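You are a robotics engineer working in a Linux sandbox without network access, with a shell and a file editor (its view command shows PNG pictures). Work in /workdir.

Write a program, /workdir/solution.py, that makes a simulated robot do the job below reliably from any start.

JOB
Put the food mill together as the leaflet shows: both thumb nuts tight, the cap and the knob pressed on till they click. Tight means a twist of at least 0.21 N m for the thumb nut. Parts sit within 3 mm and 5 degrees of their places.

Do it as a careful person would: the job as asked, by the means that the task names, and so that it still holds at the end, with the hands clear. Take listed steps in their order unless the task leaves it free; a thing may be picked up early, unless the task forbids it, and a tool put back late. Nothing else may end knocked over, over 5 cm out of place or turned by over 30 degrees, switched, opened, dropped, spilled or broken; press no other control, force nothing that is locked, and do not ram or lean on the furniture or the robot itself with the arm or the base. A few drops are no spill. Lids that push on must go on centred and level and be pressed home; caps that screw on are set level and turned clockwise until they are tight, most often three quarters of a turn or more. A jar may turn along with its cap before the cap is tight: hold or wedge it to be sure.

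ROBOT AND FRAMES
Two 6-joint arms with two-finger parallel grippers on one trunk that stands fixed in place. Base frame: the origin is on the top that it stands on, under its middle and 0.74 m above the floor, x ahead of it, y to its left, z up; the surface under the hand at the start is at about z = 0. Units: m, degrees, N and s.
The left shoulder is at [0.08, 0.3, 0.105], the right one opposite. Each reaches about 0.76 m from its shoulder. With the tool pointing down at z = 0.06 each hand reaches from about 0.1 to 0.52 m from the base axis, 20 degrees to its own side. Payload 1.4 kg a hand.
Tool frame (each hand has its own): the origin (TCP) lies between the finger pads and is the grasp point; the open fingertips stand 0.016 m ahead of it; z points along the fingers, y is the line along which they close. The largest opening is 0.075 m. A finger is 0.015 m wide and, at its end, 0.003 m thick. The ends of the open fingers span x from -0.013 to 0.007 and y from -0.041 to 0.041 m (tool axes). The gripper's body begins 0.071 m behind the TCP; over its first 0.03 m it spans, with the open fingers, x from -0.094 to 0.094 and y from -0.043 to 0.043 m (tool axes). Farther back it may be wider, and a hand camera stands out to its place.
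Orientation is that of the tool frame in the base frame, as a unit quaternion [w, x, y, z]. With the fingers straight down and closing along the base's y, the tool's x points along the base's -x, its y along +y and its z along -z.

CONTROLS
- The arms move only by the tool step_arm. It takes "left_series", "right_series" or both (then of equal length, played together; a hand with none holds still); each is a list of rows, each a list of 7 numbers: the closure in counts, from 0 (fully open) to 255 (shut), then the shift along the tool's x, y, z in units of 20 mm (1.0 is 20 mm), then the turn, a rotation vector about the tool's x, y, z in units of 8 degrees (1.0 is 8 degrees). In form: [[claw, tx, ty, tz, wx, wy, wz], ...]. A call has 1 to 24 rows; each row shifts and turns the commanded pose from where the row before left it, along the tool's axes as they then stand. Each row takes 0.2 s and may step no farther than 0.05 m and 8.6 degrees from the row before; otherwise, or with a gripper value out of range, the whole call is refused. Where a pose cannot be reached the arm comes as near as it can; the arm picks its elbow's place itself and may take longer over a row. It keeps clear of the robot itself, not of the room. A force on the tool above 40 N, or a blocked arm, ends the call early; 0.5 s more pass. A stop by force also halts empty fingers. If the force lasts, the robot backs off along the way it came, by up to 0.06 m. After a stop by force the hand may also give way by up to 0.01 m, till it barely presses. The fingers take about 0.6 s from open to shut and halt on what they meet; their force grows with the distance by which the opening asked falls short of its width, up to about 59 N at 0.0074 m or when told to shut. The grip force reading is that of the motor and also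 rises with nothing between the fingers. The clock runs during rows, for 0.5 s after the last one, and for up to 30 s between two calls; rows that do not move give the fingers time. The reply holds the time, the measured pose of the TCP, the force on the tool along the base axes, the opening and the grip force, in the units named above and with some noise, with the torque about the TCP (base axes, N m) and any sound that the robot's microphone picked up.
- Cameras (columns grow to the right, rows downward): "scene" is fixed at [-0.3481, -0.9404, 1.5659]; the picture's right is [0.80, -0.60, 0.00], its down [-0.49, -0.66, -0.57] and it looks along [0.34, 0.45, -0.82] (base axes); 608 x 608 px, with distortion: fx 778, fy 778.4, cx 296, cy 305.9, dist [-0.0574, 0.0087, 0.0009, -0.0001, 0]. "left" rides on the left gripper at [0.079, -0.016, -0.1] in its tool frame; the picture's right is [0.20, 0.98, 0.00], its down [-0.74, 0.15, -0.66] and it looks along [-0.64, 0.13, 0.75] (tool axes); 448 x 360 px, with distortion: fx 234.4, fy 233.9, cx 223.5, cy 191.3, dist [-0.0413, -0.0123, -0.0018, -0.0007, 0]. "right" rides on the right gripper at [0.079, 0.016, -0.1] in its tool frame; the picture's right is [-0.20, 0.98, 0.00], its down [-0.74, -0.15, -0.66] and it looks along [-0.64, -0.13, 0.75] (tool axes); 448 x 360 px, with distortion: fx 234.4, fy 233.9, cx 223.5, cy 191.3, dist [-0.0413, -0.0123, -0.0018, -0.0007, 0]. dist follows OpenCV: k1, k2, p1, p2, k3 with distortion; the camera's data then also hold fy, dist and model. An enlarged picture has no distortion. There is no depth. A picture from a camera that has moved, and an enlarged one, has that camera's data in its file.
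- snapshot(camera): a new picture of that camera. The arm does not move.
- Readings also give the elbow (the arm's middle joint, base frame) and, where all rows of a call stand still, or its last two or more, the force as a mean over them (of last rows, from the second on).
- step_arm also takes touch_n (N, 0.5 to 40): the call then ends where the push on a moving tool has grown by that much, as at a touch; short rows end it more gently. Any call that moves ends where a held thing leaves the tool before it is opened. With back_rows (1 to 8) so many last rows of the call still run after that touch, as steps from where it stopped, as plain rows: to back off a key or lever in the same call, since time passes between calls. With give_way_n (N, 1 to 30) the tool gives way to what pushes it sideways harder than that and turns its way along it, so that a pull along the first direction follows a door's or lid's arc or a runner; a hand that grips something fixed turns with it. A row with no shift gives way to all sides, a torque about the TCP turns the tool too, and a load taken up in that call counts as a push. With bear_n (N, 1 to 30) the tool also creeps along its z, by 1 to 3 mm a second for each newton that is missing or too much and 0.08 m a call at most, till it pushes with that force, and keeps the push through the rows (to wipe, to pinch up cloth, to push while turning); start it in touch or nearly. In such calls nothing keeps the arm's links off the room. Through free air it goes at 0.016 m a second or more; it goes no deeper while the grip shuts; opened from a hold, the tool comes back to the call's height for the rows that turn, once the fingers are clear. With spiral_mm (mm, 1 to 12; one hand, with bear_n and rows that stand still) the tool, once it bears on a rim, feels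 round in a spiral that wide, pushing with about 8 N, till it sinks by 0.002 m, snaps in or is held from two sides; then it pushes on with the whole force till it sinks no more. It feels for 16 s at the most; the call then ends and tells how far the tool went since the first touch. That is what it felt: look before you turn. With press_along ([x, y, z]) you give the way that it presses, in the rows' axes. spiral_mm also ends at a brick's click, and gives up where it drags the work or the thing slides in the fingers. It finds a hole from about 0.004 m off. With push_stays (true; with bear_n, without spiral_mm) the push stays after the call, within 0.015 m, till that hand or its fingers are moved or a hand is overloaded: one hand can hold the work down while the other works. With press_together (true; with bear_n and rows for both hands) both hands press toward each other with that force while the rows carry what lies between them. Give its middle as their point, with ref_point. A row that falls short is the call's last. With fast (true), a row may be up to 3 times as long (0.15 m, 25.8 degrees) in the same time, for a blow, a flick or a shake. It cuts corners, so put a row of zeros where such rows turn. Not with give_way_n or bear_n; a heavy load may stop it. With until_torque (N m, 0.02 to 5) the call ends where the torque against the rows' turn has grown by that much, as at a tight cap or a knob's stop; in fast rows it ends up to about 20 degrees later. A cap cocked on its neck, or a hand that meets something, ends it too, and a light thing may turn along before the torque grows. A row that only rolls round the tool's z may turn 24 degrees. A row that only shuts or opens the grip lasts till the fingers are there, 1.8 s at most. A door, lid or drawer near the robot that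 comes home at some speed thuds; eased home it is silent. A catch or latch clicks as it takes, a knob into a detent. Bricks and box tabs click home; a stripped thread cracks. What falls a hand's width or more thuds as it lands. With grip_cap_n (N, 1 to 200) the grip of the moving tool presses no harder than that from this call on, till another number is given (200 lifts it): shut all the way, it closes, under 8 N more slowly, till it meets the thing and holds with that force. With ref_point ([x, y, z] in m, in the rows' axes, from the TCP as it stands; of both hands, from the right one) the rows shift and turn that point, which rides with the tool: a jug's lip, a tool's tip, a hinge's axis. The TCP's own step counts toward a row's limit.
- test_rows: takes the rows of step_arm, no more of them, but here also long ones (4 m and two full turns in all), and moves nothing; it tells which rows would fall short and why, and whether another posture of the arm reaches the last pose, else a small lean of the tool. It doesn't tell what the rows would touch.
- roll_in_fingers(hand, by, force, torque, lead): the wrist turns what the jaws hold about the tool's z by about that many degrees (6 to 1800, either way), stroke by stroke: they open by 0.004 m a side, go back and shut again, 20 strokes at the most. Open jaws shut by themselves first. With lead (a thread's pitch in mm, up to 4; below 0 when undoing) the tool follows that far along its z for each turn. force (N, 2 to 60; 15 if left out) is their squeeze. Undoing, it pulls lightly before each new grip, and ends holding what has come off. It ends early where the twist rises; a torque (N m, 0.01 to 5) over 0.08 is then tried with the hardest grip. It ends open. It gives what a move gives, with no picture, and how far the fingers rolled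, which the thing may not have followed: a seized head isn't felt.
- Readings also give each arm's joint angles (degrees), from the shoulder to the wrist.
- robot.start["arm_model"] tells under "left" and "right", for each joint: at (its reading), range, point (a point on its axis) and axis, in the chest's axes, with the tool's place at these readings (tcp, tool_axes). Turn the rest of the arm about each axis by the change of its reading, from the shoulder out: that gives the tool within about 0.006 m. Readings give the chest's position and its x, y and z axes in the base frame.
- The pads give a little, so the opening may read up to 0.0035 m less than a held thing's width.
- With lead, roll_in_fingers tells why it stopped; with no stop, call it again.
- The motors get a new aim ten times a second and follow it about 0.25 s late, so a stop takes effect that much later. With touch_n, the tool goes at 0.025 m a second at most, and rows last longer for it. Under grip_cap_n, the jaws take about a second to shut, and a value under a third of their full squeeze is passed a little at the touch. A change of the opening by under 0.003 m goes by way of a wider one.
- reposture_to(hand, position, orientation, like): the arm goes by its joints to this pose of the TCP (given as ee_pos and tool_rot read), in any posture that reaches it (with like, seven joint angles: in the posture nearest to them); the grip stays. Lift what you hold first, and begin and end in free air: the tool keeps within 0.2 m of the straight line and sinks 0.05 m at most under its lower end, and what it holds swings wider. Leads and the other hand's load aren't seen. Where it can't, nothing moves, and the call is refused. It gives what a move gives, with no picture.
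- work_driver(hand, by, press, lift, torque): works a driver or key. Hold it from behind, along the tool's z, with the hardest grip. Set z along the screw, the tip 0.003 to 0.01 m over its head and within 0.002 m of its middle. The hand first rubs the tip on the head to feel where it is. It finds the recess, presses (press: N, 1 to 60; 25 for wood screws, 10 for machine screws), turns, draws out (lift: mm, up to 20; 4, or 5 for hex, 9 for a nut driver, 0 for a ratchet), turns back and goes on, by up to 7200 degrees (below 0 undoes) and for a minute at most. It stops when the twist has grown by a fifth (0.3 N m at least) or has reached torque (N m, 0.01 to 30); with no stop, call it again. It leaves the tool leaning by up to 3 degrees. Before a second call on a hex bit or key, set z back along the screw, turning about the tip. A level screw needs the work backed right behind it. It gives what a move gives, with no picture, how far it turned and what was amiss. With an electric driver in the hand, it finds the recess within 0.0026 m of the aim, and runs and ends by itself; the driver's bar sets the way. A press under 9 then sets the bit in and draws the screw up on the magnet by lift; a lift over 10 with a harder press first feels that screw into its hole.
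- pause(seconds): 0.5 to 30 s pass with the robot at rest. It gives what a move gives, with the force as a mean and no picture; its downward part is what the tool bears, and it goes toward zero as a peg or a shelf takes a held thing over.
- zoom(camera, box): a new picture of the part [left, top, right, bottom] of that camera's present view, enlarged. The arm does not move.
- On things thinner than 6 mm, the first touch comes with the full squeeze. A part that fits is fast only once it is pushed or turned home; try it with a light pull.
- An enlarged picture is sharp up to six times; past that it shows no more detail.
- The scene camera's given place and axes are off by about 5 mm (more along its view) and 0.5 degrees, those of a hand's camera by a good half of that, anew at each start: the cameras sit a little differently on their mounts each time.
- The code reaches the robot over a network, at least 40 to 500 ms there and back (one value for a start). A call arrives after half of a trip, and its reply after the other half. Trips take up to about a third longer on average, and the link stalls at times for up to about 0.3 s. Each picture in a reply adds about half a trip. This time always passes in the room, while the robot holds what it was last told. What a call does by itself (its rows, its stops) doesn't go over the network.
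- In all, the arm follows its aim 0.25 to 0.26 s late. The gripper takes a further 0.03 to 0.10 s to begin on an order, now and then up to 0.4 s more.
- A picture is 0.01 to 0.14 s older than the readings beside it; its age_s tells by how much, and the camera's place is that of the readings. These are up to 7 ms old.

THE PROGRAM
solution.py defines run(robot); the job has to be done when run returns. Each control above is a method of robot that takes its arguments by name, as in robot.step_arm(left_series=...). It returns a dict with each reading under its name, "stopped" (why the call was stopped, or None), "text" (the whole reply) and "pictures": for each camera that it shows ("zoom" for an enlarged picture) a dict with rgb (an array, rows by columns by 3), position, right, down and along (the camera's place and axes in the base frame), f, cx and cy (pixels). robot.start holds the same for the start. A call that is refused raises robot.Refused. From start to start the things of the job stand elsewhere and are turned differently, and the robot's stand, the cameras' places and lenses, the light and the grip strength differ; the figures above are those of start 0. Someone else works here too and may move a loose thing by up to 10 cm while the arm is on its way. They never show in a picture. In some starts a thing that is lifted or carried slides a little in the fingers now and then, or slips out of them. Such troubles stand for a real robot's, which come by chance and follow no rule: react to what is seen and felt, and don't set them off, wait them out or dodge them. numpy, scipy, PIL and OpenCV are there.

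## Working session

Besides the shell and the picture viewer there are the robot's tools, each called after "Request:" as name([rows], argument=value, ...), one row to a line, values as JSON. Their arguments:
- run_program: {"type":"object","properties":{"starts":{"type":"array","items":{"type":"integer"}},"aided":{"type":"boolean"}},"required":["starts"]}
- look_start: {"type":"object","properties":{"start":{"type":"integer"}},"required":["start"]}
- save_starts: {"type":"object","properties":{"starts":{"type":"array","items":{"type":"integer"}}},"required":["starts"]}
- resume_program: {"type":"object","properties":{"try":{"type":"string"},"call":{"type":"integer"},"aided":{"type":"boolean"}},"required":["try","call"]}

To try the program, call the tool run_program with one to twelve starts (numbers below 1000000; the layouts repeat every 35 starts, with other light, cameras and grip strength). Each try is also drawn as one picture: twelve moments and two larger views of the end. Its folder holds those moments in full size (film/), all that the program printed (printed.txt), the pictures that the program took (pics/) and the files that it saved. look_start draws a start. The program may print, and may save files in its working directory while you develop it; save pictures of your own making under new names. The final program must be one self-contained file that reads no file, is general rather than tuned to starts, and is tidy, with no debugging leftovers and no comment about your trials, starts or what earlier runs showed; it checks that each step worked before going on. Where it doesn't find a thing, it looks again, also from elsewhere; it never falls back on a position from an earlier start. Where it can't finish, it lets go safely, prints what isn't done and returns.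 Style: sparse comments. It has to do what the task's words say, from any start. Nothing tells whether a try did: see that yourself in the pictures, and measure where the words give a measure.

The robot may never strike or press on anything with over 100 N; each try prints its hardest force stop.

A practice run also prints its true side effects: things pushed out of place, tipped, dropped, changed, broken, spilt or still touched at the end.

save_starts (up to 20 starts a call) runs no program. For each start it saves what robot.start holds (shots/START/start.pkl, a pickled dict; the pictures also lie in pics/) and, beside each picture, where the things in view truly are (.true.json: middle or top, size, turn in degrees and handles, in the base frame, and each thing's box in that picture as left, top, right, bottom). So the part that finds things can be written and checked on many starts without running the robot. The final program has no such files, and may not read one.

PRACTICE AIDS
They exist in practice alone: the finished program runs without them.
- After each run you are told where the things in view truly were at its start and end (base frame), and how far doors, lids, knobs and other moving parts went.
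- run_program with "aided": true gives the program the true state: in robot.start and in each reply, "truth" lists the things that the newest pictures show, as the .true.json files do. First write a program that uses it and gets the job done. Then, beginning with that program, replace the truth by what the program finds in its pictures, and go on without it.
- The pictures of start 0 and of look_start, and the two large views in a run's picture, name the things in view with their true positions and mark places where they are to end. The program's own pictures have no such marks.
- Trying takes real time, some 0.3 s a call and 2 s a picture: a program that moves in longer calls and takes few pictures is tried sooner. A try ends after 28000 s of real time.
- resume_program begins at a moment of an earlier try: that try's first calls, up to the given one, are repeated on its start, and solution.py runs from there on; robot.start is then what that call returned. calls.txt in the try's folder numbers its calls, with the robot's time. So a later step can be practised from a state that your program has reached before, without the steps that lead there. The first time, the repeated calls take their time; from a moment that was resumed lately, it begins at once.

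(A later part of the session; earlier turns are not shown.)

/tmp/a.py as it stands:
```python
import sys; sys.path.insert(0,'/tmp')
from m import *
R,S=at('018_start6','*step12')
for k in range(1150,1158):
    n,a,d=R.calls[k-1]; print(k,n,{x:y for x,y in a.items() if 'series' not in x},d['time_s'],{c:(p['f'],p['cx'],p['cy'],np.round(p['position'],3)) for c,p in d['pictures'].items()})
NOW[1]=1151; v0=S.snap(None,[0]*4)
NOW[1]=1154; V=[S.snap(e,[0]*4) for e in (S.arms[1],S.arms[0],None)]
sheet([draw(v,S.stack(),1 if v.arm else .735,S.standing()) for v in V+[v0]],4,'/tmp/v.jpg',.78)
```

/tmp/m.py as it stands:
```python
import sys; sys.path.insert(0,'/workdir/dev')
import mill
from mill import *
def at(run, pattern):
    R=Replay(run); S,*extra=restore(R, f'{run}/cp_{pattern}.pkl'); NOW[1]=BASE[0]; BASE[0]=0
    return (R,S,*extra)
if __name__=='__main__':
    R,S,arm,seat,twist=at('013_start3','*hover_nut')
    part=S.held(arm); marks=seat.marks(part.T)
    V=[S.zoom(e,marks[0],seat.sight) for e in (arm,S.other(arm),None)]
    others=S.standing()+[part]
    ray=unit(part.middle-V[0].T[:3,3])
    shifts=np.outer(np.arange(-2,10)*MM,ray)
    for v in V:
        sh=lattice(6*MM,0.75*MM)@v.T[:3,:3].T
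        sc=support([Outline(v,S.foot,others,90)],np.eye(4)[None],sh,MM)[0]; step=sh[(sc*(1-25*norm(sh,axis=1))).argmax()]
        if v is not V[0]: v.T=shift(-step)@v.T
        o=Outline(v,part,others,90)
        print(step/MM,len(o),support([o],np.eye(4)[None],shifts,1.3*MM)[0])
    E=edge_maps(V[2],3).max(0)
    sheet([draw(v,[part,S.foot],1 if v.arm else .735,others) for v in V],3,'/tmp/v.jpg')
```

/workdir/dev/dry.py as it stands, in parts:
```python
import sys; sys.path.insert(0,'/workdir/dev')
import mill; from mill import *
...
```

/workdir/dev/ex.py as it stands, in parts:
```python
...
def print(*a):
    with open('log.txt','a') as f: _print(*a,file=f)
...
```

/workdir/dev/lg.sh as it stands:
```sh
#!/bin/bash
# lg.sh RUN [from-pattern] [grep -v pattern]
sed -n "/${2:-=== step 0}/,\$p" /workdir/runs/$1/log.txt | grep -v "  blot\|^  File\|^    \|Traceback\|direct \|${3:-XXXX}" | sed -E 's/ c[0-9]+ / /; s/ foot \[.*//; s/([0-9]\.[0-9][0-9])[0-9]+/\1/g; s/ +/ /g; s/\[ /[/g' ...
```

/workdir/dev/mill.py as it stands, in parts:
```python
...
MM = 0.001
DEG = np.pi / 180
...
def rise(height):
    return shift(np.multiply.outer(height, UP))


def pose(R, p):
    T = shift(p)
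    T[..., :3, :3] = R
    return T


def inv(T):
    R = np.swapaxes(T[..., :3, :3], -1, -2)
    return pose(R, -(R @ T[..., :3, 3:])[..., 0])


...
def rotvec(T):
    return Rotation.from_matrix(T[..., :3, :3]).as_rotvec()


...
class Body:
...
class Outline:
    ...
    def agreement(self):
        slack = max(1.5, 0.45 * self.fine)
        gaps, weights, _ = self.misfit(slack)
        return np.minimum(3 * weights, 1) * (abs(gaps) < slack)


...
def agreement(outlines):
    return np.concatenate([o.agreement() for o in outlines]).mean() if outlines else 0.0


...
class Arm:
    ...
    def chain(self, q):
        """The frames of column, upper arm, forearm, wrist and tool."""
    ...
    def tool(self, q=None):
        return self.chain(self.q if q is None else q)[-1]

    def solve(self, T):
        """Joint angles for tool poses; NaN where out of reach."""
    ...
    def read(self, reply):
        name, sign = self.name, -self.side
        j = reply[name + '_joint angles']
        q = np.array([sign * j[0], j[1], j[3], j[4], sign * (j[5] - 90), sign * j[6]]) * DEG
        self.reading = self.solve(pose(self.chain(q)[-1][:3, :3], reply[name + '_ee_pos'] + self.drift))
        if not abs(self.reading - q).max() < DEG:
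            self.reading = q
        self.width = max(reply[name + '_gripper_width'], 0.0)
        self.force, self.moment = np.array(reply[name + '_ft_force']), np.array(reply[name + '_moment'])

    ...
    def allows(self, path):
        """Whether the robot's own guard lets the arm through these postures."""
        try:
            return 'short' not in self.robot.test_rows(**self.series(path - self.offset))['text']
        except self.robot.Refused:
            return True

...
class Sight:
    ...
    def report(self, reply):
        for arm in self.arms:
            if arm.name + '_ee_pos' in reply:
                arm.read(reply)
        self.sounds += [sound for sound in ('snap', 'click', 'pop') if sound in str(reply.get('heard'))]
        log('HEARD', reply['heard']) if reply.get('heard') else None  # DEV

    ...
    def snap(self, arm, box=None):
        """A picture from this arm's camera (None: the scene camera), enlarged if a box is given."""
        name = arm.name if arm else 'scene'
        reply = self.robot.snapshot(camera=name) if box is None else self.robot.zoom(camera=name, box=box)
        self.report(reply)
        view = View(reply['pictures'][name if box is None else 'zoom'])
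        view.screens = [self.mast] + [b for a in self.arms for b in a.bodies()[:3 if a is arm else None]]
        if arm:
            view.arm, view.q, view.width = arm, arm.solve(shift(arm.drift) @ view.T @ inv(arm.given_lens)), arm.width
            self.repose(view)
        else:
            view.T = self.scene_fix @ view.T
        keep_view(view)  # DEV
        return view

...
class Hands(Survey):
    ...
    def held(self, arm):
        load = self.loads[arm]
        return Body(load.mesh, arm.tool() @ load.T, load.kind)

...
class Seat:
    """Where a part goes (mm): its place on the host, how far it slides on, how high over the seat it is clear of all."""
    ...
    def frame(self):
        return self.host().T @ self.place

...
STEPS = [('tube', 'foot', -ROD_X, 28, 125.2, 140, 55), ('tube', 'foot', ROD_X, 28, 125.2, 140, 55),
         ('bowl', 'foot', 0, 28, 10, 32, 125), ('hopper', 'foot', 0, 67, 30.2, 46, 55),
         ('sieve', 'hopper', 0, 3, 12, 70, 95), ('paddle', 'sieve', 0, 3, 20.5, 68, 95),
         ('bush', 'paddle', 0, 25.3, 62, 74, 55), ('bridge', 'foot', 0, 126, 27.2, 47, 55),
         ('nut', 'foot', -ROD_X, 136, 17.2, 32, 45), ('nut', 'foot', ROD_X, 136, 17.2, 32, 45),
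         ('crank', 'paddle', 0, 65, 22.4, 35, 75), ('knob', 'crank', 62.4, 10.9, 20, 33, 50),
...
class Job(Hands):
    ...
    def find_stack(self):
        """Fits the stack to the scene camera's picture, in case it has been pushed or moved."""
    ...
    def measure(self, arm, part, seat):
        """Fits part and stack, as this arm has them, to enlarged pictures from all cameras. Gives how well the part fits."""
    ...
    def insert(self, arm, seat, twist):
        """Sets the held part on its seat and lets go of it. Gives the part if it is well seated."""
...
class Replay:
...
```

View /tmp/v.jpg

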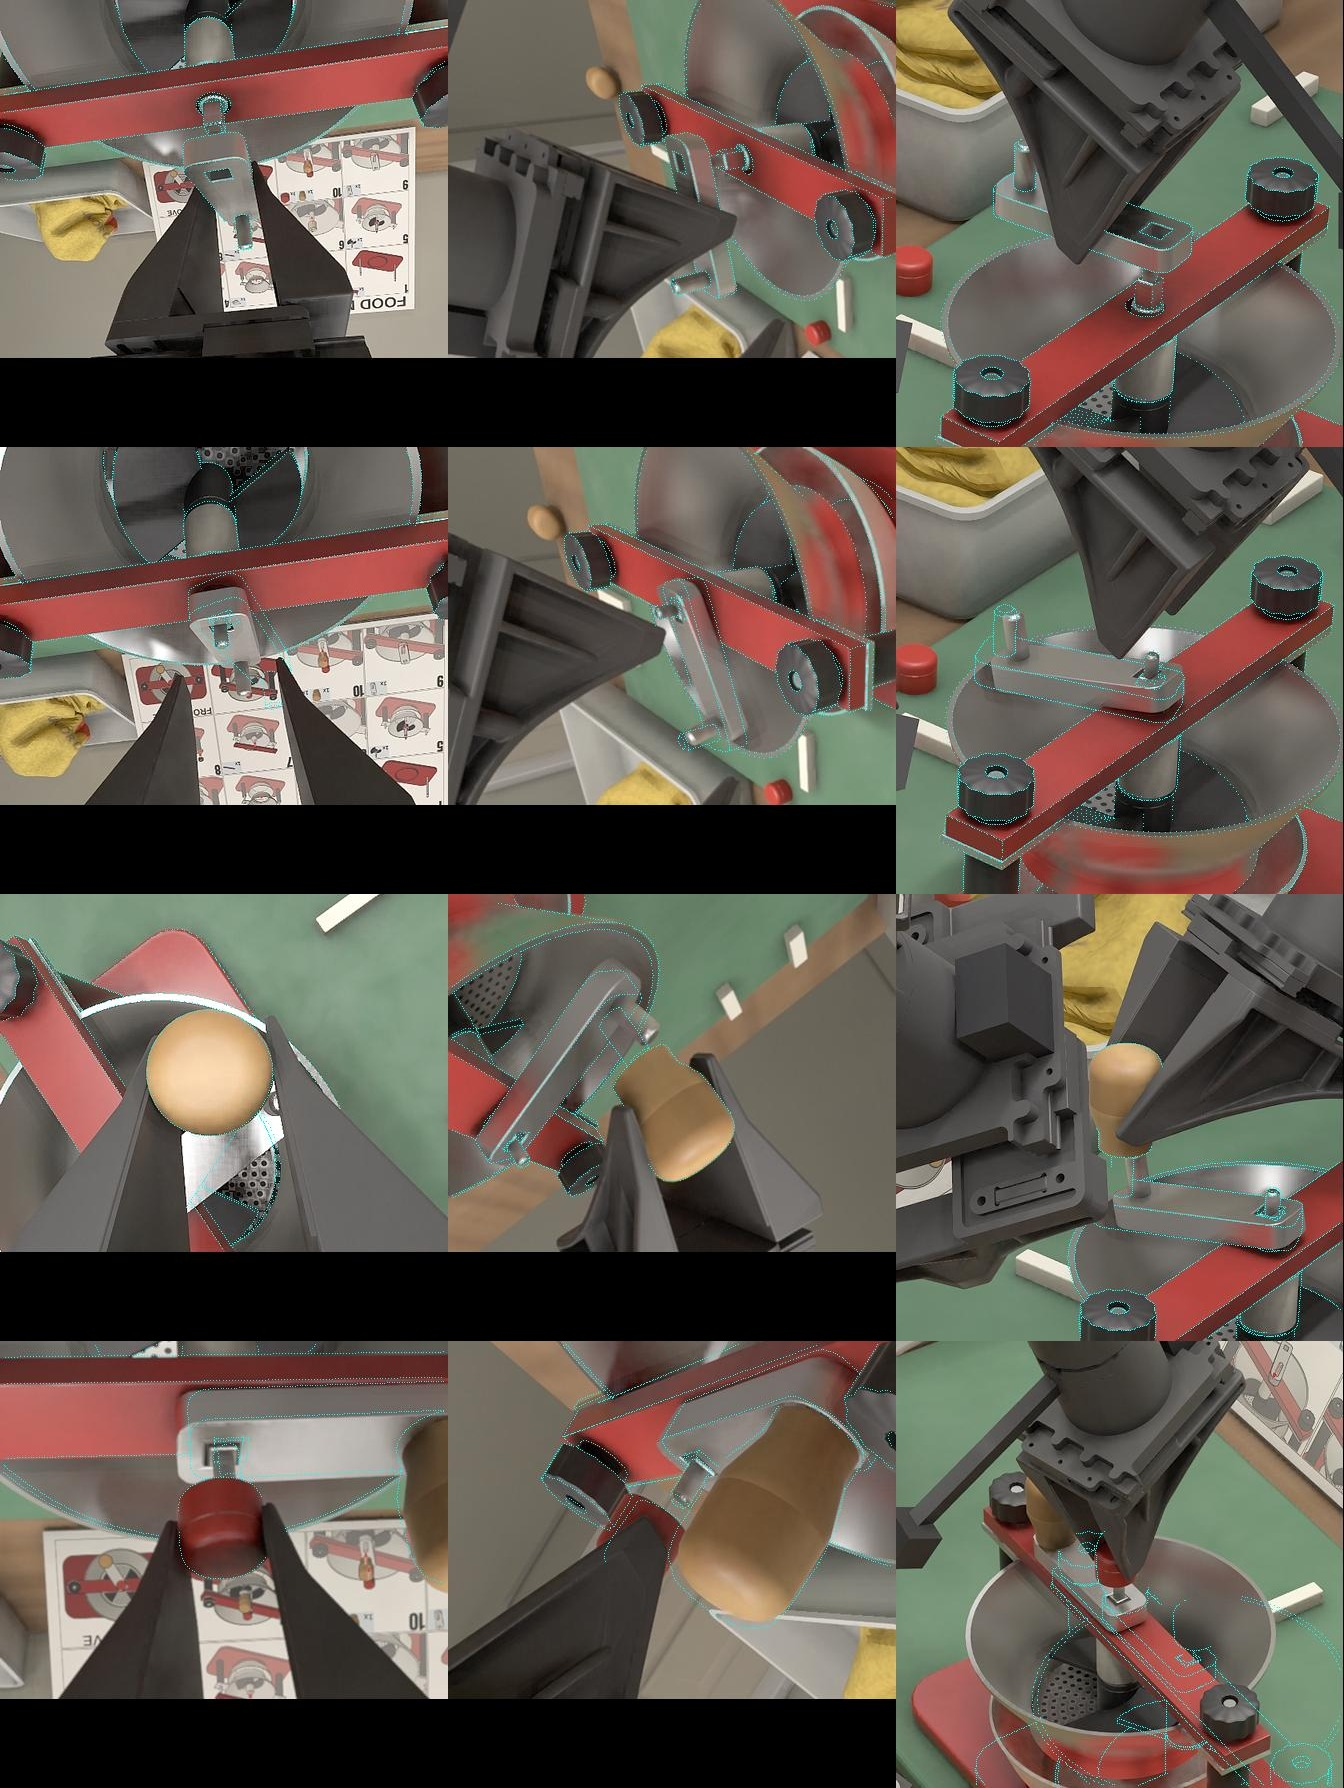

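```bash
cd /workdir && sed -i "s/d\['time_s'\]/d.get('time_s')/" /tmp/a.py && python /tmp/a.py
```

```text
1150 step_arm {} 2160.2 {}
1151 zoom {'camera': 'right', 'box': [149, 104, 295, 222]} None {'zoom': (704.2, 228.2, 265.1, array([ 0.343, -0.588,  0.113]))}
1152 zoom {'camera': 'scene', 'box': [176, 208, 383, 415]} None {'zoom': (2279.8, 352.5, 287.6, array([-0.453, -1.4  ,  1.292]))}
1153 step_arm {} 2166.8 {}
1154 step_arm {} 2171.6 {}
1155 zoom {'camera': 'right', 'box': [126, 81, 319, 235]} None {'zoom': (535.0, 226.0, 256.7, array([ 0.137, -0.271,  0.25 ]))}
1156 zoom {'camera': 'left', 'box': [201, 55, 294, 130]} None {'zoom': (1083.9, 110.2, 642.9, array([0.158, 0.058, 0.254]))}
1157 zoom {'camera': 'scene', 'box': [229, 231, 330, 333]} None {'zoom': (4634.9, 402.5, 446.4, array([-0.453, -1.4  ,  1.292]))}
```

```bash
cd /workdir && cat > /tmp/a.py <<'EOF'
import sys; sys.path.insert(0,'/tmp')
from m import *
R,S=at('018_start6','*step12')
mill.align0=align
for k in range(1130,1151):
    d=R.calls[k-1][2]
    if not isinstance(d,str): S.report(d)
NOW[1]=1151; S.find_stack()
for k in (1153,1154): S.report(R.calls[k-1][2])
arm=S.arms[1]; seat=Seat(S,*STEPS[-1])
cap=next(b for b in S.parts if b.kind=='cap'); S.parts.remove(cap)
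S.loads[arm]=Body(cap.mesh,inv(arm.tool())@seat.frame()@rise(seat.clear),'cap')
def al(pairs,fr,re,*a,**k):
    for r in re:
        o=mill.align0(pairs,fr,(r,),*a,**k); print(r,[np.round(f.x/f.spread,1) for f in fr],[round(agreement([x for x in o if x.view is v]),2) for v in dict.fromkeys(v for v,_ in pairs)])
    return o
mill.align=al
b0=best_step
def bs(*a):
    s=b0(*a); print('step',s[:3,3]/MM); return s
mill.best_step=bs
NOW[1]=1154
try: S.measure(arm,S.held(arm),seat)
except Trouble as e: print(e)
for b in S.mounted: print(b.kind,(inv(S.foot.T)@b.T)[:3,3]/MM,rotvec(inv(S.foot.T)@b.T)/DEG)
EOF
python /tmp/a.py 2>&1 | cut -c1-330
```

```text
stack [np.float64(0.7)] [-0.003 -0.691] 0.286
step [1.5  5.25 0.  ]
step [-3.059 -0.79   4.562]
step [-2.967  0.76  -1.108]
step [-46.617  -9.833  66.07 ]
3 [array([ 0.7,  0.3, -0.5,  0.1,  0.5, -0. ]), array([-0. , -0.5,  0. ,  0.1, -0.3, -1.1]), array([ 0. ,  0. ,  0.1,  0.2,  0.3, -0. ]), array([-1.1, -0. ,  1.7,  0.4,  0.3, -0.1]), array([-0.3, -0. ,  0.2,  0.5, -0.2, -0.1])] [np.float64(0.39), np.float64(0.38), np.float64(0.12)]
1.8 [array([ 1.2,  0.6, -0.9,  0.1, -0.2, -0.1]), array([-0.1, -1.5, -0.1,  0.4, -0.6, -1.2]), array([ 0.1, -0.1,  0.2,  0.3,  0.5, -0.1]), array([-1.5, -0.1,  2.1,  0.1,  0.4, -0.1]), array([-0.2,  0. ,  0.1,  0.2, -0.3,  0. ])] [np.float64(0.44), np.float64(0.42), np.float64(0.11)]
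1 [array([ 1.2,  0.1, -0.9,  0.3, -1.1, -0.3]), array([ 0.1, -1.4, -0.2,  0.6,  0.2, -0.7]), array([-0.1, -0. , -0.1,  0.3,  0.4, -0.2]), array([-1.1, -0. ,  1.3, -0.3,  0.4, -0.1]), array([-0.1,  0.1,  0.2,  0.1, -0.4, -0. ])] [np.float64(0.35), np.float64(0.3), np.float64(0.07)]
measure cap [1, 1, 1] 0.205 0.227 moved [-6.391 -0.499  0.237] [ 0.298 14.768 -0.205] st [-1.   5.   1.3]
the cap or the mill is not where it should be
tube [-93.301   0.748  26.629] [0.275 0.441 0.001]
tube [93.127 -0.491 27.668] [-0.063 -0.024  0.   ]
bowl [ 0.412 -0.262 28.117] [ 0.044 -0.035 -0.   ]
hopper [-0.132  0.113 65.838] [  0.401   0.671 179.839]
sieve [-0.295 -0.498 69.069] [ 0.435 -1.07  -1.316]
paddle [ 0.141 -1.279 72.358] [ -0.013  -0.241 -92.254]
bush [-1.099  0.329 95.665] [0.193 0.506 0.001]
bridge [  1.02    0.685 122.098] [0.094 0.329 0.132]
nut [-93.661   0.273 131.739] [ 0.082  0.101 -4.794]
nut [ 93.604  -0.384 131.935] [-0.086  0.322 -5.458]
crank [ -1.067  -0.142 133.151] [   1.361   -0.103 -179.671]
knob [-56.093  -0.196 141.861] [ 1.123 -0.521 -0.014]
```

```bash
cd /workdir && sed -n 1,97p src/10_geo.py | grep -n "def inv" -A8; cat > /tmp/a.py <<'EOF'
import sys; sys.path.insert(0,'/tmp')
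from m import *
import re
for run,ks in (('018_start6',range(279,289)),('018_start3',range(341,353))):
    R=Replay(run)
    for k in ks:
        n,a,d=R.calls[k-1]
        if n=='step_arm': print(k,[x for x in a],d['right_joint angles'],d['right_ft_force'],re.sub(r'(left|right|time|chest)[_ ][a-z_ ]*: [^\n]*\n?','',d['text'])[:200].replace('\n',' '))
EOF
python /tmp/a.py 2>&1 | cut -c1-330
```

```text
56:def inv(T):
57-    R = np.swapaxes(T[..., :3, :3], -1, -2)
58-    return pose(R, -(R @ T[..., :3, 3:])[..., 0])
59-
60-
61-def move(T, P):
62-    P = np.asarray(P, float)
63-    if P.ndim == 1:
64-        return T[..., :3, :3] @ P + T[..., :3, 3]
279 ['right_series'] [67.2, -32.1, 0.0, 123.3, 79.3, 120.1, 11.8] [-2.3, 2.2, 0.9] right joints allow a turn about the tool's z of: [130.0, -100.0] 
285 ['right_series'] [67.3, -31.1, 0.0, 123.5, 78.9, 120.5, 11.6] [-4.7, -1.8, 2.3] right joints allow a turn about the tool's z of: [130.0, -120.0] 
286 ['right_series'] [67.4, -31.3, 0.0, 123.6, 78.9, 120.7, 11.9] [-3.3, -2.6, 3.5] right joints allow a turn about the tool's z of: [130.0, -110.0] 
287 ['right_series'] [67.4, -31.1, 0.0, 123.6, 78.9, 120.8, 12.0] [-4.2, -3.0, 1.7] right joints allow a turn about the tool's z of: [130.0, -110.0] 
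288 ['right_series'] [67.4, -30.9, 0.0, 123.5, 78.9, 120.8, 12.1] [-3.6, -3.0, 1.0] right joints allow a turn about the tool's z of: [130.0, -110.0] 
341 ['right_series'] [-41.8, -36.8, 0.0, 129.3, 74.4, 58.8, 7.7] [-0.6, 2.1, -3.1] right joints allow a turn about the tool's z of: [110.0, -150.0] 
342 ['right_series'] [-41.0, -37.2, 0.0, 129.1, 74.4, 59.0, 8.3] [0.0, -2.3, -2.1] right joints allow a turn about the tool's z of: [90.0, -160.0] 
343 ['right_series'] [-42.1, -37.3, 0.0, 129.1, 75.1, 58.9, 8.3] [1.5, 1.1, -3.1] right joints allow a turn about the tool's z of: [80.0, -160.0] 
344 ['right_series'] [-41.8, -37.2, 0.0, 129.0, 75.1, 58.9, 8.3] [0.3, -0.3, -3.4] right joints allow a turn about the tool's z of: [80.0, -150.0] 
349 ['right_series'] [-41.0, -29.6, 0.0, 125.8, 74.2, 57.3, 2.0] [2.4, 0.7, -2.7] right joints allow a turn about the tool's z of: [110.0, -130.0] 
350 ['right_series'] [-41.1, -29.2, 0.0, 125.7, 74.1, 57.2, 1.7] [3.4, 2.2, -2.8] right joints allow a turn about the tool's z of: [110.0, -130.0] 
351 ['right_series'] [-41.2, -29.3, 0.0, 125.7, 74.1, 57.1, 1.6] [4.4, -0.5, -2.0] right joints allow a turn about the tool's z of: [100.0, -130.0] 
352 ['right_series'] [-41.2, -30.0, 0.0, 125.8, 73.9, 57.0, 1.5] [3.5, -0.5, -1.2] right joints allow a turn about the tool's z of: [100.0, -130.0] 
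```

```bash
cd /workdir && cat > /tmp/a.py <<'EOF'
import sys; sys.path.insert(0,'/tmp')
from m import *
import re
for run,cp,last in (('018_start6','*step3',300),('018_start3','*step3',356)):
    R,S=at(run,cp); arm=S.arms[1]; T=arm.chain(arm.aim)[-1]
    for k in range(NOW[1]+1,last):
        n,a,d=R.calls[k-1]
        if isinstance(d,str): continue
        S.report(d)
        if n=='step_arm' and 'right_series' in a:
            for r in a['right_series']: T=T@pose(Rotation.from_rotvec(np.array(r[4:])*8*DEG).as_matrix(),np.array(r[1:4])*.02)
            c=arm.solve(T)
            if k>last-30: print(k,len(a['right_series']),np.round(c/DEG,1),np.round((c-arm.reading)/DEG,1),d['right_moment'],d['stopped'],re.sub(r'(left|right|time|chest)[_ ][a-z_ \']*: [^\n]*\n?','',d['text'])[:100].replace('\n',' '))
        elif n not in('zoom','snapshot','step_arm') and k>last-30: print(k,n,d.get('text','')[:80] if n=='test_rows' else '')
EOF
python /tmp/a.py 2>&1 | cut -c1-230
```

```text
271 18 [ 65.  -24.1 109.9  87.7  35.5  20.1] [ 0.5 -0.4 -0.   1.1  2.4  0.4] [0.13, 0.13, 0.0] None 
272 6 [ 63.7 -22.8 116.4  81.4  33.8  17.8] [ 0.3  0.2 -0.   0.3  1.5 -0. ] [0.07, 0.14, 0.02] None 
279 11 [ 68.4 -32.3 123.5  77.9  33.1   9.6] [ 1.2 -0.2  0.2 -1.4  3.  -2.2] [-0.08, 0.06, -0.47] None 
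285 7 [ 68.6 -29.9 124.   76.7  33.1   7.7] [ 1.3  1.3  0.4 -2.2  2.6 -3.9] [0.36, -0.11, -0.66] None 
286 7 [ 68.6 -29.9 123.8  76.7  33.1   7.7] [ 1.2  1.4  0.2 -2.2  2.4 -4.2] [0.29, -0.08, -0.69] None 
287 7 [ 68.6 -29.9 123.6  76.7  33.1   7.7] [ 1.2  1.1  0.1 -2.3  2.3 -4.3] [0.34, -0.08, -0.67] None 
288 7 [ 68.6 -29.9 123.6  76.7  33.1   7.7] [ 1.3  1.   0.1 -2.2  2.3 -4.4] [0.39, -0.12, -0.65] None 
294 7 [ 68.9 -29.2 123.6  76.8  33.3   7.4] [ 1.5  1.4  0.1 -2.1  2.3 -4.5] [0.39, -0.1, -0.67] None 
295 7 [ 68.9 -29.2 123.6  76.8  33.3   7.4] [ 1.2  1.5  0.1 -2.1  2.  -4.7] [0.42, -0.05, -0.68] None 
296 7 [ 68.9 -29.2 123.5  76.8  33.3   7.4] [ 1.1  1.5 -0.  -2.   1.9 -4.8] [0.35, -0.1, -0.72] None 
297 7 [ 68.9 -29.2 123.4  76.8  33.3   7.4] [ 1.2  1.4 -0.2 -2.   1.9 -4.9] [0.38, -0.09, -0.73] None 
330 8 [-41.7 -39.  130.1  74.8 -32.3  10.3] [ 0.4 -0.1  0.4 -1.5 -1.1  0.5] [0.07, 0.07, 0.0] None 
335 2 [-41.4 -37.5 129.6  73.7 -32.9   8.6] [ 0.5  0.4 -0.1 -1.8 -1.1 -0.3] [0.08, 0.1, 0.01] None 
336 2 [-41.3 -37.6 129.1  73.3 -33.    9. ] [ 0.8 -0.1 -0.5 -2.  -1.1  0.3] [-0.05, 0.13, -0.04] None 
341 2 [-40.7 -36.8 128.6  73.1 -32.    7.8] [ 1.  -0.  -0.6 -1.4 -0.8  0. ] [-0.02, 0.15, -0.15] None 
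342 2 [-40.5 -37.7 128.5  74.9 -32.4   8.6] [ 0.6 -0.4 -0.6  0.5 -1.4  0.4] [-0.09, 0.06, -0.11] None 
343 2 [-41.8 -37.6 128.5  75.6 -33.    8.5] [ 0.3 -0.3 -0.6  0.4 -1.9  0.2] [-0.15, 0.09, -0.09] None 
344 2 [-41.2 -37.5 128.7  75.3 -33.5   8.3] [ 0.7 -0.2 -0.4  0.2 -2.4  0.1] [-0.11, 0.12, -0.06] None 
349 9 [-40.5 -29.2 125.3  76.3 -33.9  -1.8] [ 0.5  0.5 -0.5  2.1 -1.2 -3.8] [-0.05, 0.13, -0.61] None 
350 6 [-40.5 -29.2 125.3  76.3 -33.9  -1.8] [ 0.6  0.  -0.3  2.2 -1.1 -3.5] [-0.11, 0.18, -0.59] None 
351 6 [-40.5 -30.1 125.9  76.3 -33.9  -1.8] [ 0.7 -0.8  0.3  2.2 -1.  -3.5] [-0.05, 0.16, -0.62] None 
352 6 [-40.5 -30.1 126.3  76.3 -33.9  -1.8] [ 0.7  0.   0.4  2.5 -0.9 -3.3] [-0.01, 0.15, -0.68] None 
353 13 [-40.6 -29.8 129.   72.9 -33.9  -1.8] [ 0.7  0.2  1.9  1.1  0.2 -2.3] [-0.18, -0.05, -0.52] None 
354 24 [-40.5 -29.3 126.8  74.  -33.5  -1.5] [ 0.8  0.3  0.1  1.6 -0.1 -2. ] [-0.27, 0.03, -0.54] None 
355 11 [-40.5 -29.9 128.6  73.3 -33.9  -1.8] [ 0.7  0.2  1.5  1.4 -0.4 -2. ] [-0.11, -0.01, -0.52] None 
```

```bash
cd /workdir && for k in tube bowl hopper sieve paddle bush bridge nut crank; do echo -n "$k: "; cat runs/018_start*/log.txt | grep "seated? $k" | sed -E 's/.*seated\? [a-z]+ //; s/([0-9]\.[0-9])[0-9]+/\1/g; s/ +/ /g; s/\[ /[/; s/ \]/]/' | tr '\n' '|'; echo; done; W=170 dev/lg.sh 018_start8 "=== step 8" "stack \|inspect\|pregrasp\|at grasp" | head -64 | sed 's/yaw/y/g; s/tilt/t/g; s/z None//g; s/nut //g'
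```

```text
tube: 0.9 1.6 [1.7] 1.1|0.9 0.5 [0.9] 0.1|0.8 0.8 [0.6] 0.0|0.8 0.1 [0.5] 0.2|0.9 0.4 [0.7] 0.1|0.9 0.7 [1.1] 0.2|0.8 0.2 [0.2] 0.1|0.8 0.8 [0.7] 0.2|0.9 0.6 [-0.1] 0.5|0.9 0.5 [0.8] 0.0|0.9 0.5 [0.4] 0.1|0.9 0.3 [0.7] 0.2|0.9 0.2 [0.3] 0.2|0.9 1.0 [1.4] 0.2|
bowl: 0.7 1.4 [1.9] 0.2|0.7 0.4 [1.3] 0.0|0.7 0.8 [1.5] 0.0|0.7 0.7 [1.7] 0.2|0.7 0.5 [1.3] 0.0|0.7 0.7 [1.7] 0.2|0.8 0.5 [1.4] 0.1|
hopper: 0.7 0.9 [1.5 1.2] 0.0|0.7 1.5 [2.0 2.0] 0.0|0.2 13.0 [-13.6 -10.0] 1.1|0.3 11.6 [-17.5 -11.8] 1.8|0.8 0.6 [2.2 3.0] 0.3|0.7 0.8 [2.1 3.3] 0.4|0.7 1.7 [2.3 2.4] 0.0|0.7 1.4 [2.8 2.9] 0.1|0.7 0.8 [3.4 1.8] 0.4|0.8 1.0 [1.9 2.5] 0.4|0.8 0.4 [2.3 2.1] 0.0|
sieve: 0.9 1.5 [0.3] 0.4|0.9 0.3 [-0.1] 0.4|0.8 0.2 [-0.0] 0.1|0.8 0.5 [-0.1] 0.4|0.8 1.0 [-0.1] 0.3|0.9 0.9 [0.0] 0.5|
paddle: 0.7 0.3 [-0.2] 0.5|0.4 2.9 [1.] 8.0|0.5 3.9 [-0.1] 6.1|0.5 3.6 [2.2] 5.1|0.6 1.8 [2.2] 1.9|0.8 0.2 [-0.1] 0.1|0.8 1.6 [-0.4] 0.2|0.8 0.5 [-0.2] 0.1|
bush: 0.9 0.5 [-0.5] 0.3|0.9 0.4 [-0.6] 0.5|0.9 0.9 [-0.4] 0.5|0.9 0.7 [-0.1] 0.7|0.9 0.6 [-0.4] 1.0|
bridge: 0.9 1.3 [1.4 1.8] 0.2|0.9 1.4 [2.1 0.9] 0.3|0.9 0.4 [1.5 1.6] 0.1|0.9 1.0 [1.2 1.5] 0.3|
nut: 0.8 0.5 [8.8] 1.1|0.8 1.3 [1.4] 1.0|0.9 0.3 [9.7] 0.3|0.9 1.4 [3.7] 0.1|0.9 0.5 [2.0] 0.5|0.9 0.2 [9.4] 0.3|0.9 0.1 [1.6] 0.1|0.6 1.1 [9.0] 2.3|0.9 0.2 [1.8] 0.3|0.9 0.9 [9.3] 0.2|0.9 0.6 [3.1] 0.2|0.9 0.4 [1.8] 0.6|0.9 0.5 [9.2] 0.6|0.9 0.6 [1.5] 0.5|0.9 0.6 [9.2] 0.4|0.9 0.4 [1.6] 0.2|0.6 0.3 [9.0] 1.1|0.9 0.4 [1.7] 0.5|
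crank: 0.9 1.0 [-0.0] 2.1|0.8 0.1 [-0.0] 1.5|0.8 0.6 [0.8] 2.1|0.3 2.2 [-0.4] 0.6|
 794.9 #493 === step 8 nut
 818.6 #505 ground [4.38 4.38]
 818.6 #505 plan 11.45 right False pitch 52.50 [-0.00 0. 0.01] None
 846.4 #516 gripped 28.10 [1.27 1.15 0.92]
 848.4 #518 in hand 0.73 moved [0.15 -0.06 0.82 ] [-0.16 2.28 0.10] [4.36]
 869.2 #524 in hand 0.73 moved [0.07 1.26 0.63] [0.01 -0.65 -0.19] [3.52]
 887.4 #539 ground [3.32 3.32]
 887.4 #539 plan 4.40 right True pitch 0.00 [-0. 0. 0.02] None
 900.5 #548 gripped 28.90 [-0.15 0.81 0.33]
 902.6 #550 in hand 0.98 moved [1.15 0.09 1.19] [-0.52 0.02 0.42] [4.40]
 912.5 #558 measure [1, 1, 1] 0.90 0.79 moved [-2.77 -0.60 2.75] [-0.37 0.06 -0.08] st [-2.4 -0.5 0.4]
 917.1 #562 measure [1, 1, 1] 0.86 0.75 moved [0.33 0.18 -0.01] [0.20 -0.22 0.04 ] st [-1.8 1.9 -0.9]
 922.0 #564 line up 6.05 [7.27] settled 0.51
 922.0 #567 measure [1, 1, 1] 0.86 0.77 moved [-0.23 0.03 0.07] [-0.03 -0.13 -0.07] st [-2.8 3.2 -1.1]
 925.5 #568 line up 0.73 [1.99] settled 0.30
 928.0 #569 slid 9.20 9.87 1.18 [2.9 2. 2.1]
 928.0 #572 measure [1, 1, 1] 0.87 0.78 moved [-0.01 -0.10 0.25] [0.20 0.00 -0.06] st [-3.6 2.8 -0.8]
 928.0 #572 reached 9.72
 934.4 #577 measure [1, 1, 1] 0.92 0.81 moved [1.47 -0.65 -0.70] [-0.11 0.2 0.18 ] st [-2.9 2.4 -1.2]
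 934.4 #577 seated? 0.92 0.91 [9.31] 0.28
 944.3 #583 measure [1, 1] 0.94 0.71 moved [-0.63 0.54 0.93] [-0.86 0.04 0.27] st [-0.3 2. -1.7]
 944.3 #583 stroke right 33
 962.9 #589 turned [0.9 -1.3 21.9] 0.07 [436. -701. 9.] y 124.0 t 0 z [0.0, 0.01] ; [257. -160. 153.] y -31.0 t 0 z [0.14, 0.16]
 978.0 #594 turned [1.2 -1.1 22.9] 0.09 [436. -701. 9.] y 124.0 t 0 z [0.0, 0.01] ; [257. -160. 152.] y 89.0 t 0 z [0.14, 0.16]
 993.2 #599 turned [0.7 -1.5 22.4] 0.07 [436. -701. 9.] y 124.0 t 0 z [0.0, 0.01] ; [257. -160. 151.] y -152.0 t 0 z [0.14, 0.16]
1008.9 #604 turned [-0.1 -1.5 22.7] 0.04 [436. -701. 9.] y 124.0 t 0 z [0.0, 0.01] ; [257. -160. 150.] y -33.0 t 0 z [0.14, 0.15]
1022.0 #609 turned [0.7 -1.6 23.6] 0.01 [436. -701. 9.] y 124.0 t 0 z [0.0, 0.01] ; [257. -160. 149.] y 86.0 t 0 z [0.14, 0.15]
1035.9 #614 turned [0.2 -1.5 23.5] 0.08 [436. -701. 9.] y 124.0 t 0 z [0.0, 0.01] ; [257. -160. 148.] y -155.0 t 0 z [0.13, 0.15]
1049.5 #619 turned [1.9 -1.3 23.3] 0.06 [436. -701. 9.] y 124.0 t 0 z [0.0, 0.01] ; [257. -160. 148.] y -36.0 t 0 z [0.13, 0.15]
1063.6 #624 turned [0.8 -1. 22.7] 0.06 [436. -701. 9.] y 124.0 t 0 z [0.0, 0.01] ; [257. -160. 147.] y 84.0 t 0 z [0.13, 0.15]
1077.6 #629 turned [0.8 -1.5 23.3] 0.13 [436. -701. 9.] y 124.0 t 0 z [0.0, 0.01] ; [257. -160. 146.] y -155.0 t 0 z [0.13, 0.15]
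1087.8 #634 stopped: stopped in row 3 (right hand): the torque grew by the amount asked; the commanded pose is now the measured one
1087.8 #634 turned [-0.7 -2.9 23.7] -0.01 [436. -701. 9.] y 124.0 t 0 z [0.0, 0.01] ; [257. -160. 146.] y -168.0 t 0 z [0.13, 0.15]
1094.6 #639 tighten 3.00 1.88 0.16 [436. -701. 9.] y 124.0 t 0 z [0.0, 0.01] ; [257. -160. 146.] y -169.0 t 0 z [0.13, 0.15]
1095.9 #640 tighten 5.50 2.10 0.30 [436. -701. 9.] y 124.0 t 0 z [0.0, 0.01] ; [257. -160. 146.] y -172.0 t 0 z [0.13, 0.15]
1097.1 #641 tighten 8.00 1.97 0.28 [436. -701. 9.] y 124.0 t 0 z [0.0, 0.01] ; [257. -160. 146.] y -175.0 t 0 z [0.13, 0.15]
1098.3 #642 tighten 10.50 2.48 0.36 [436. -701. 9.] y 124.0 t 0 z [0.0, 0.01] ; [257. -160. 146.] y -176.0 t 0 z [0.13, 0.15]
1099.7 #643 tighten 13.00 2.51 0.25 [436. -701. 9.] y 124.0 t 0 z [0.0, 0.01] ; [257. -160. 146.] y -179.0 t 0 z [0.13, 0.15]
1100.9 #644 tighten 15.50 2.70 0.42 [436. -701. 9.] y 124.0 t 0 z [0.0, 0.01] ; [257. -160. 146.] y 179.0 t 0 z [0.13, 0.15]
1102.1 #645 tighten 18.00 2.86 0.34 [436. -701. 9.] y 124.0 t 0 z [0.0, 0.01] ; [257. -160. 146.] y 177.0 t 0 z [0.13, 0.15]
1103.4 #646 tighten 20.50 3.32 0.45 [436. -701. 9.] y 124.0 t 0 z [0.0, 0.01] ; [257. -160. 146.] y 175.0 t 0 z [0.13, 0.15]
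1108.2 #651 measure [1, 1] 0.96 0.77 moved [-1.16 -0.42 3.85] [-0.12 -0.07 4.57] st [-1.6 1.8 -0.1]
1108.2 #651 seated? 0.96 0.68 [3.11] 0.28
1115.4 #656 measure [1, 1, 1] 0.91 0.79 moved [-0. -0.14 -0.08] [0.30 0.64 0.36] st [-3. 1.8 0.7]
1115.4 #656 seated? 0.91 0.40 [1.89] 0.61
1115.4 #656 TRUE [436. -701. 9.] y 124.0 t 0 z [0.0, 0.01] ; [257. -160. 146.] y 175.0 t 0 z [0.13, 0.15]
1115.4 #656 === step 9 nut
1138.0 #666 plan 11.69 right True pitch 11.00 [0.00 0. 0.01] None
1153.7 #675 gripped 27.00 [0.05 -0.48 2.85]
1157.7 #677 in hand 0.95 moved [8.04 4.10 0.21] [-0.09 -0.63 0.15] [5.08]
1177.9 #686 measure [1, 1, 1] 0.89 0.80 moved [-0.97 -0.59 2.36] [0.68 0.55 -0.11] st [-0.5 1.1 -0.2]
1182.2 #690 measure [1, 1, 1] 0.88 0.80 moved [0.38 -0.69 0.85] [0.03 0.09 0.14] st [-0.4 0.3 0.1]
1185.5 #691 line up 0.83 [5.42] settled 0.38
1187.9 #692 slid 9.20 9.70 1.14 [1.1 1.2 3.5]
1187.9 #695 measure [1, 1, 1] 0.81 0.79 moved [0.24 -0.09 -1.03 ] [0.22 0.75 0.03] st [-0.5 0.9 0.7]
1187.9 #695 reached 8.13
1195.0 #701 measure [1, 1, 1] 0.95 0.80 moved [0.07 -0.00 1.46] [0.06 0.05 -0.32] st [-0.4 0.9 0.9]
1195.0 #701 seated? 0.95 0.58 [9.26] 0.64
1208.8 #708 measure [1, 1] 0.93 0.83 moved [-0.93 1.74 -0.28] [-0.45 0.54 -0.17] st [-1.5 1.6 -0.1]
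1208.8 #708 stroke right 34
1225.7 #713 turned [-0.7 0.4 21.6] 0.03 [257. -364. 153.] y 144.0 t 0 z [0.14, 0.16] ; [257. -160. 146.] y 175.0 t 0 z [0.13, 0.15]
1239.7 #718 turned [-0.2 -0.5 21.9] 0.05 [257. -364. 152.] y -98.0 t 0 z [0.14, 0.16] ; [257. -160. 146.] y 175.0 t 0 z [0.13, 0.15]
1253.2 #723 turned [-0.5 -0.4 22. ] 0.10 [257. -364. 151.] y 17.0 t 0 z [0.14, 0.16] ; [257. -160. 146.] y 175.0 t 0 z [0.13, 0.15]
1267.2 #727 turned [-1.3 0.1 21.9] 0.10 [257. -364. 150.] y 131.0 t 0 z [0.14, 0.15] ; [257. -160. 146.] y 175.0 t 0 z [0.13, 0.15]
```

```bash
cd /workdir && cat > dev/calls.py <<'EOF'
import sys; sys.path.insert(0,'/workdir/dev')
from mill import *
import re
R=Replay(sys.argv[1])
for k in range(int(sys.argv[2]),int(sys.argv[3])+1):
    n,a,d=R.calls[k-1]
    if isinstance(d,str): print(k,n,'REFUSED',d[:150]); continue
    h=[x for x in ('left','right') if x+'_series' in a or a.get('hand')==x]
    txt=re.sub(r'(left|right|time|chest|pictures)[_ ]?[a-z_ \']*: [^\n]*\n?','',d.get('text',''))[:260].replace('\n',' ')
    if h: h=h[0]; print(k,n[:4],h,len(a.get(h+'_series',[])),d.get('time_s'),d.get(h+'_joint angles'),d.get(h+'_ee_pos'),d.get(h+'_ft_force'),d.get(h+'_gripper_width'),txt)
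EOF
python dev/calls.py 018_start5 926 931; python dev/calls.py 018_start9 630 636;  python dev/calls.py 018_start9 960 962; W=140 dev/lg.sh 018_start9 "=== step 9" | head -9; cat > /tmp/a.py <<'EOF'
import sys; sys.path.insert(0,'/workdir/dev')
from mill import *
for s in (1,6,8):
    R=Replay(f'018_start{s}'); W={}
    for n,a,d in R.calls:
        if not isinstance(d,str): W.setdefault(n,[]).append(d['wall'])
    print(s,{n:(len(w),round(sum(w))) for n,w in W.items()})
EOF
python /tmp/a.py; tail -qn1 runs/018_start*/log.txt
```

```text
926 step right 15 1717.0 [51.5, -38.6, 0.0, 121.6, 51.8, 74.8, 44.3] [0.1459, -0.0745, 0.219] [2.0, -0.3, 1.9] 0.0377 stops so far: 3, the hardest at 42 N
927 step right 7 1719.1 [51.7, -42.8, 0.0, 137.1, 40.0, 75.0, 44.0] [0.1452, -0.0749, 0.1592] [2.1, 0.4, 1.2] 0.0377 stops so far: 3, the hardest at 42 N
929 test right 24 None None None None None every row is in reach
930 step right 24 1722.8 [74.6, -48.9, 0.0, 140.1, 42.6, 90.2, -3.8] [0.1196, -0.0985, 0.1352] [0.6, -0.5, -0.4] 0.0377 right hand out of reach, approached as far as the arm can: row 12 (row 12: the arm would meet the robot's body; short by 0.001 m and 4.0 degrees) stops so far: 3, the hardest at 42 N
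931 repo right 0 1723.7 [74.5, -48.9, 0.0, 140.1, 42.6, 90.1, -3.8] [0.1197, -0.0983, 0.1353] [1.1, -0.9, -0.9] 0.0377 stops so far: 3, the hardest at 42 N
631 step right 10 1084.6 [-57.3, 64.8, 0.0, 29.6, 84.0, 84.4, 99.3] [0.3921, -0.7065, 0.0237] [2.3, -2.8, -0.5] 0.0443 
632 step right 7 1086.7 [-57.3, 63.1, 0.0, 34.3, 80.7, 84.3, 99.3] [0.392, -0.706, 0.0171] [1.1, -3.8, 1.2] 0.0443 
633 step right 2 1087.8 [-57.0, 63.0, 0.0, 32.9, 81.0, 84.3, 99.5] [0.3962, -0.7074, 0.0246] [-1.8, 2.4, -0.5] 0.0443 
634 step right 2 1089.2 [-57.1, 63.1, 0.0, 34.5, 80.2, 84.3, 99.6] [0.3942, -0.7063, 0.017] [-0.1, 0.4, 1.0] 0.0443 stops so far: 1, the hardest at 40 N stopped in row 2 (right hand): the force on the tool passed its limit at 40 N (the readings are from after the stop); the commanded pose is now the measured one
635 step right 2 1090.4 [-57.1, 63.1, 0.0, 34.5, 80.1, 84.2, 99.7] [0.3946, -0.7068, 0.0171] [0.3, -1.7, 0.3] 0.028 stops so far: 1, the hardest at 40 N
636 step right 10 1093.3 [-57.3, 63.2, 0.0, 28.0, 85.1, 84.1, 99.7] [0.3943, -0.7086, 0.0456] [3.5, -4.8, 0.4] 0.028 stops so far: 1, the hardest at 40 N
961 test right 24 None None None None None every row is in reach
962 step right 22 1734.8 [-5.0, -37.0, 0.0, 76.9, 69.3, 74.1, 10.5] [0.2406, -0.2627, 0.4251] [0.5, 3.2, -2.3] 0.0443 stops so far: 1, the hardest at 40 N
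1059.5 #619 === step 9 nut
1070.8 #626 inspect nut 0.83 [0.39 -0.71 0.01] [-1.60 -1.48 2.54] 0.76
1070.8 #626 plan nut 10.59 right True pitch 7.50 [0.00 0. 0.02 ] None
1081.5 #630 pregrasp nut 0.38 [-1.61 0.05 0.00] [2.61]
1089.2 #634 stopped: stopped in row 2 (right hand): the force on the tool passed its limit at 40 N (the readings are from after the stop); t
1089.2 #634 at grasp [0.35 -1.23 -1.43 ] [-0.1 0.4 1. ]
1090.4 #635 gripped 28.00 [0.74 -1.74 -1.32]
1093.3 #637 in hand nut 0.52 moved [1.71 -0.46 -0.40] [0.25 -2.25 0.33] [1.86]
1093.3 #638 stack [np.float64(0.89)] [-0.17 0.12] 0.03
1 {'step_arm': (535, 1952), 'reposture_to': (4, 4), 'test_rows': (73, 81), 'snapshot': (84, 118), 'zoom': (199, 300)}
6 {'step_arm': (680, 2537), 'reposture_to': (6, 7), 'test_rows': (59, 52), 'snapshot': (144, 211), 'zoom': (345, 516)}
8 {'step_arm': (555, 1881), 'reposture_to': (4, 4), 'test_rows': (51, 65), 'snapshot': (94, 118), 'zoom': (208, 273)}
1644.8 #895 c167 END
1159.6 #659 c185 END
1034.3 #465 c159 END
2089.4 #1146 c245 END
2303.5 #1234 c267 END
1596.8 #912 c188 END
1734.8 #962 c230 END
```

```bash
cd /workdir && cat dev/run_self.py; ls dev; grep -l "left the tool" runs/*/log.txt; ls runs | cut -d_ -f1 | uniq -c | tail -8; grep -h "short\|meet" runs/01[1-2]*/log.txt runs/01[1-2]*/printed.txt 2>/dev/null | cut -c1-420 | head -5
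```

```text
def run(robot):
    robot = Tape(robot); S = Survey(robot)
    try:
        S.rise_from_start()
        for arm in S.arms: S.park(arm)
        out = []
        for arm in S.arms[1:]:
            q = rng.uniform([-120, -60, 50, -45, -45, -110], [120, 60, 172, 45, 45, 110], (40000, 6)) * DEG; q[:, 3] = np.pi - q[:, 1] - q[:, 2] - q[:, 3]
            T = arm.chain(q)[-1]; sp = S.space(arm); ok = (arm.leeway(q + arm.offset) > 2) & (T[:, 2, 3] > 0.02) & (T[:, 2, 3] < 0.25)
            q = q[ok]; gap = sp.from_robot(q); k = np.flatnonzero(abs(gap - 0.01) < 0.04)[:260]; arm.anchor()
            for a, g in zip(q[k], gap[k]):
                P = arm.chain(np.linspace(arm.aim, a, 13))[-1]; st = inv(P[:-1]) @ P[1:]
                r = robot.test_rows(**{arm.name + '_series': [[0, *x] for x in np.c_[st[:, :3, 3] / 0.02, rotvec(st) / (8 * DEG)].tolist()]})
                out.append((arm.aim, a, g, r['text']))
        dump(S, 'state.pkl', out)
    except Exception:
        import traceback; log(traceback.format_exc()); print('FAILED'); return
__pycache__
ba.py
calls.py
close.pkl
dry.py
ex.py
fitfinger.py
fitshape.py
hooks.py
kin.py
lg.py
lg.sh
mill.py
nutx.py
off_cal.py
off_search.py
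par.pkl
plot.py
run_a.py
run_b.py
run_cal.py
run_n.py
run_self.py
shapes.py
stack.py
tl.py
vis.py
runs/016_start3/log.txt
runs/018_start3/log.txt
runs/018_start5/log.txt
      1 011
      2 012
      7 013
      1 014
      1 015
      1 016
      7 017
      7 018
```

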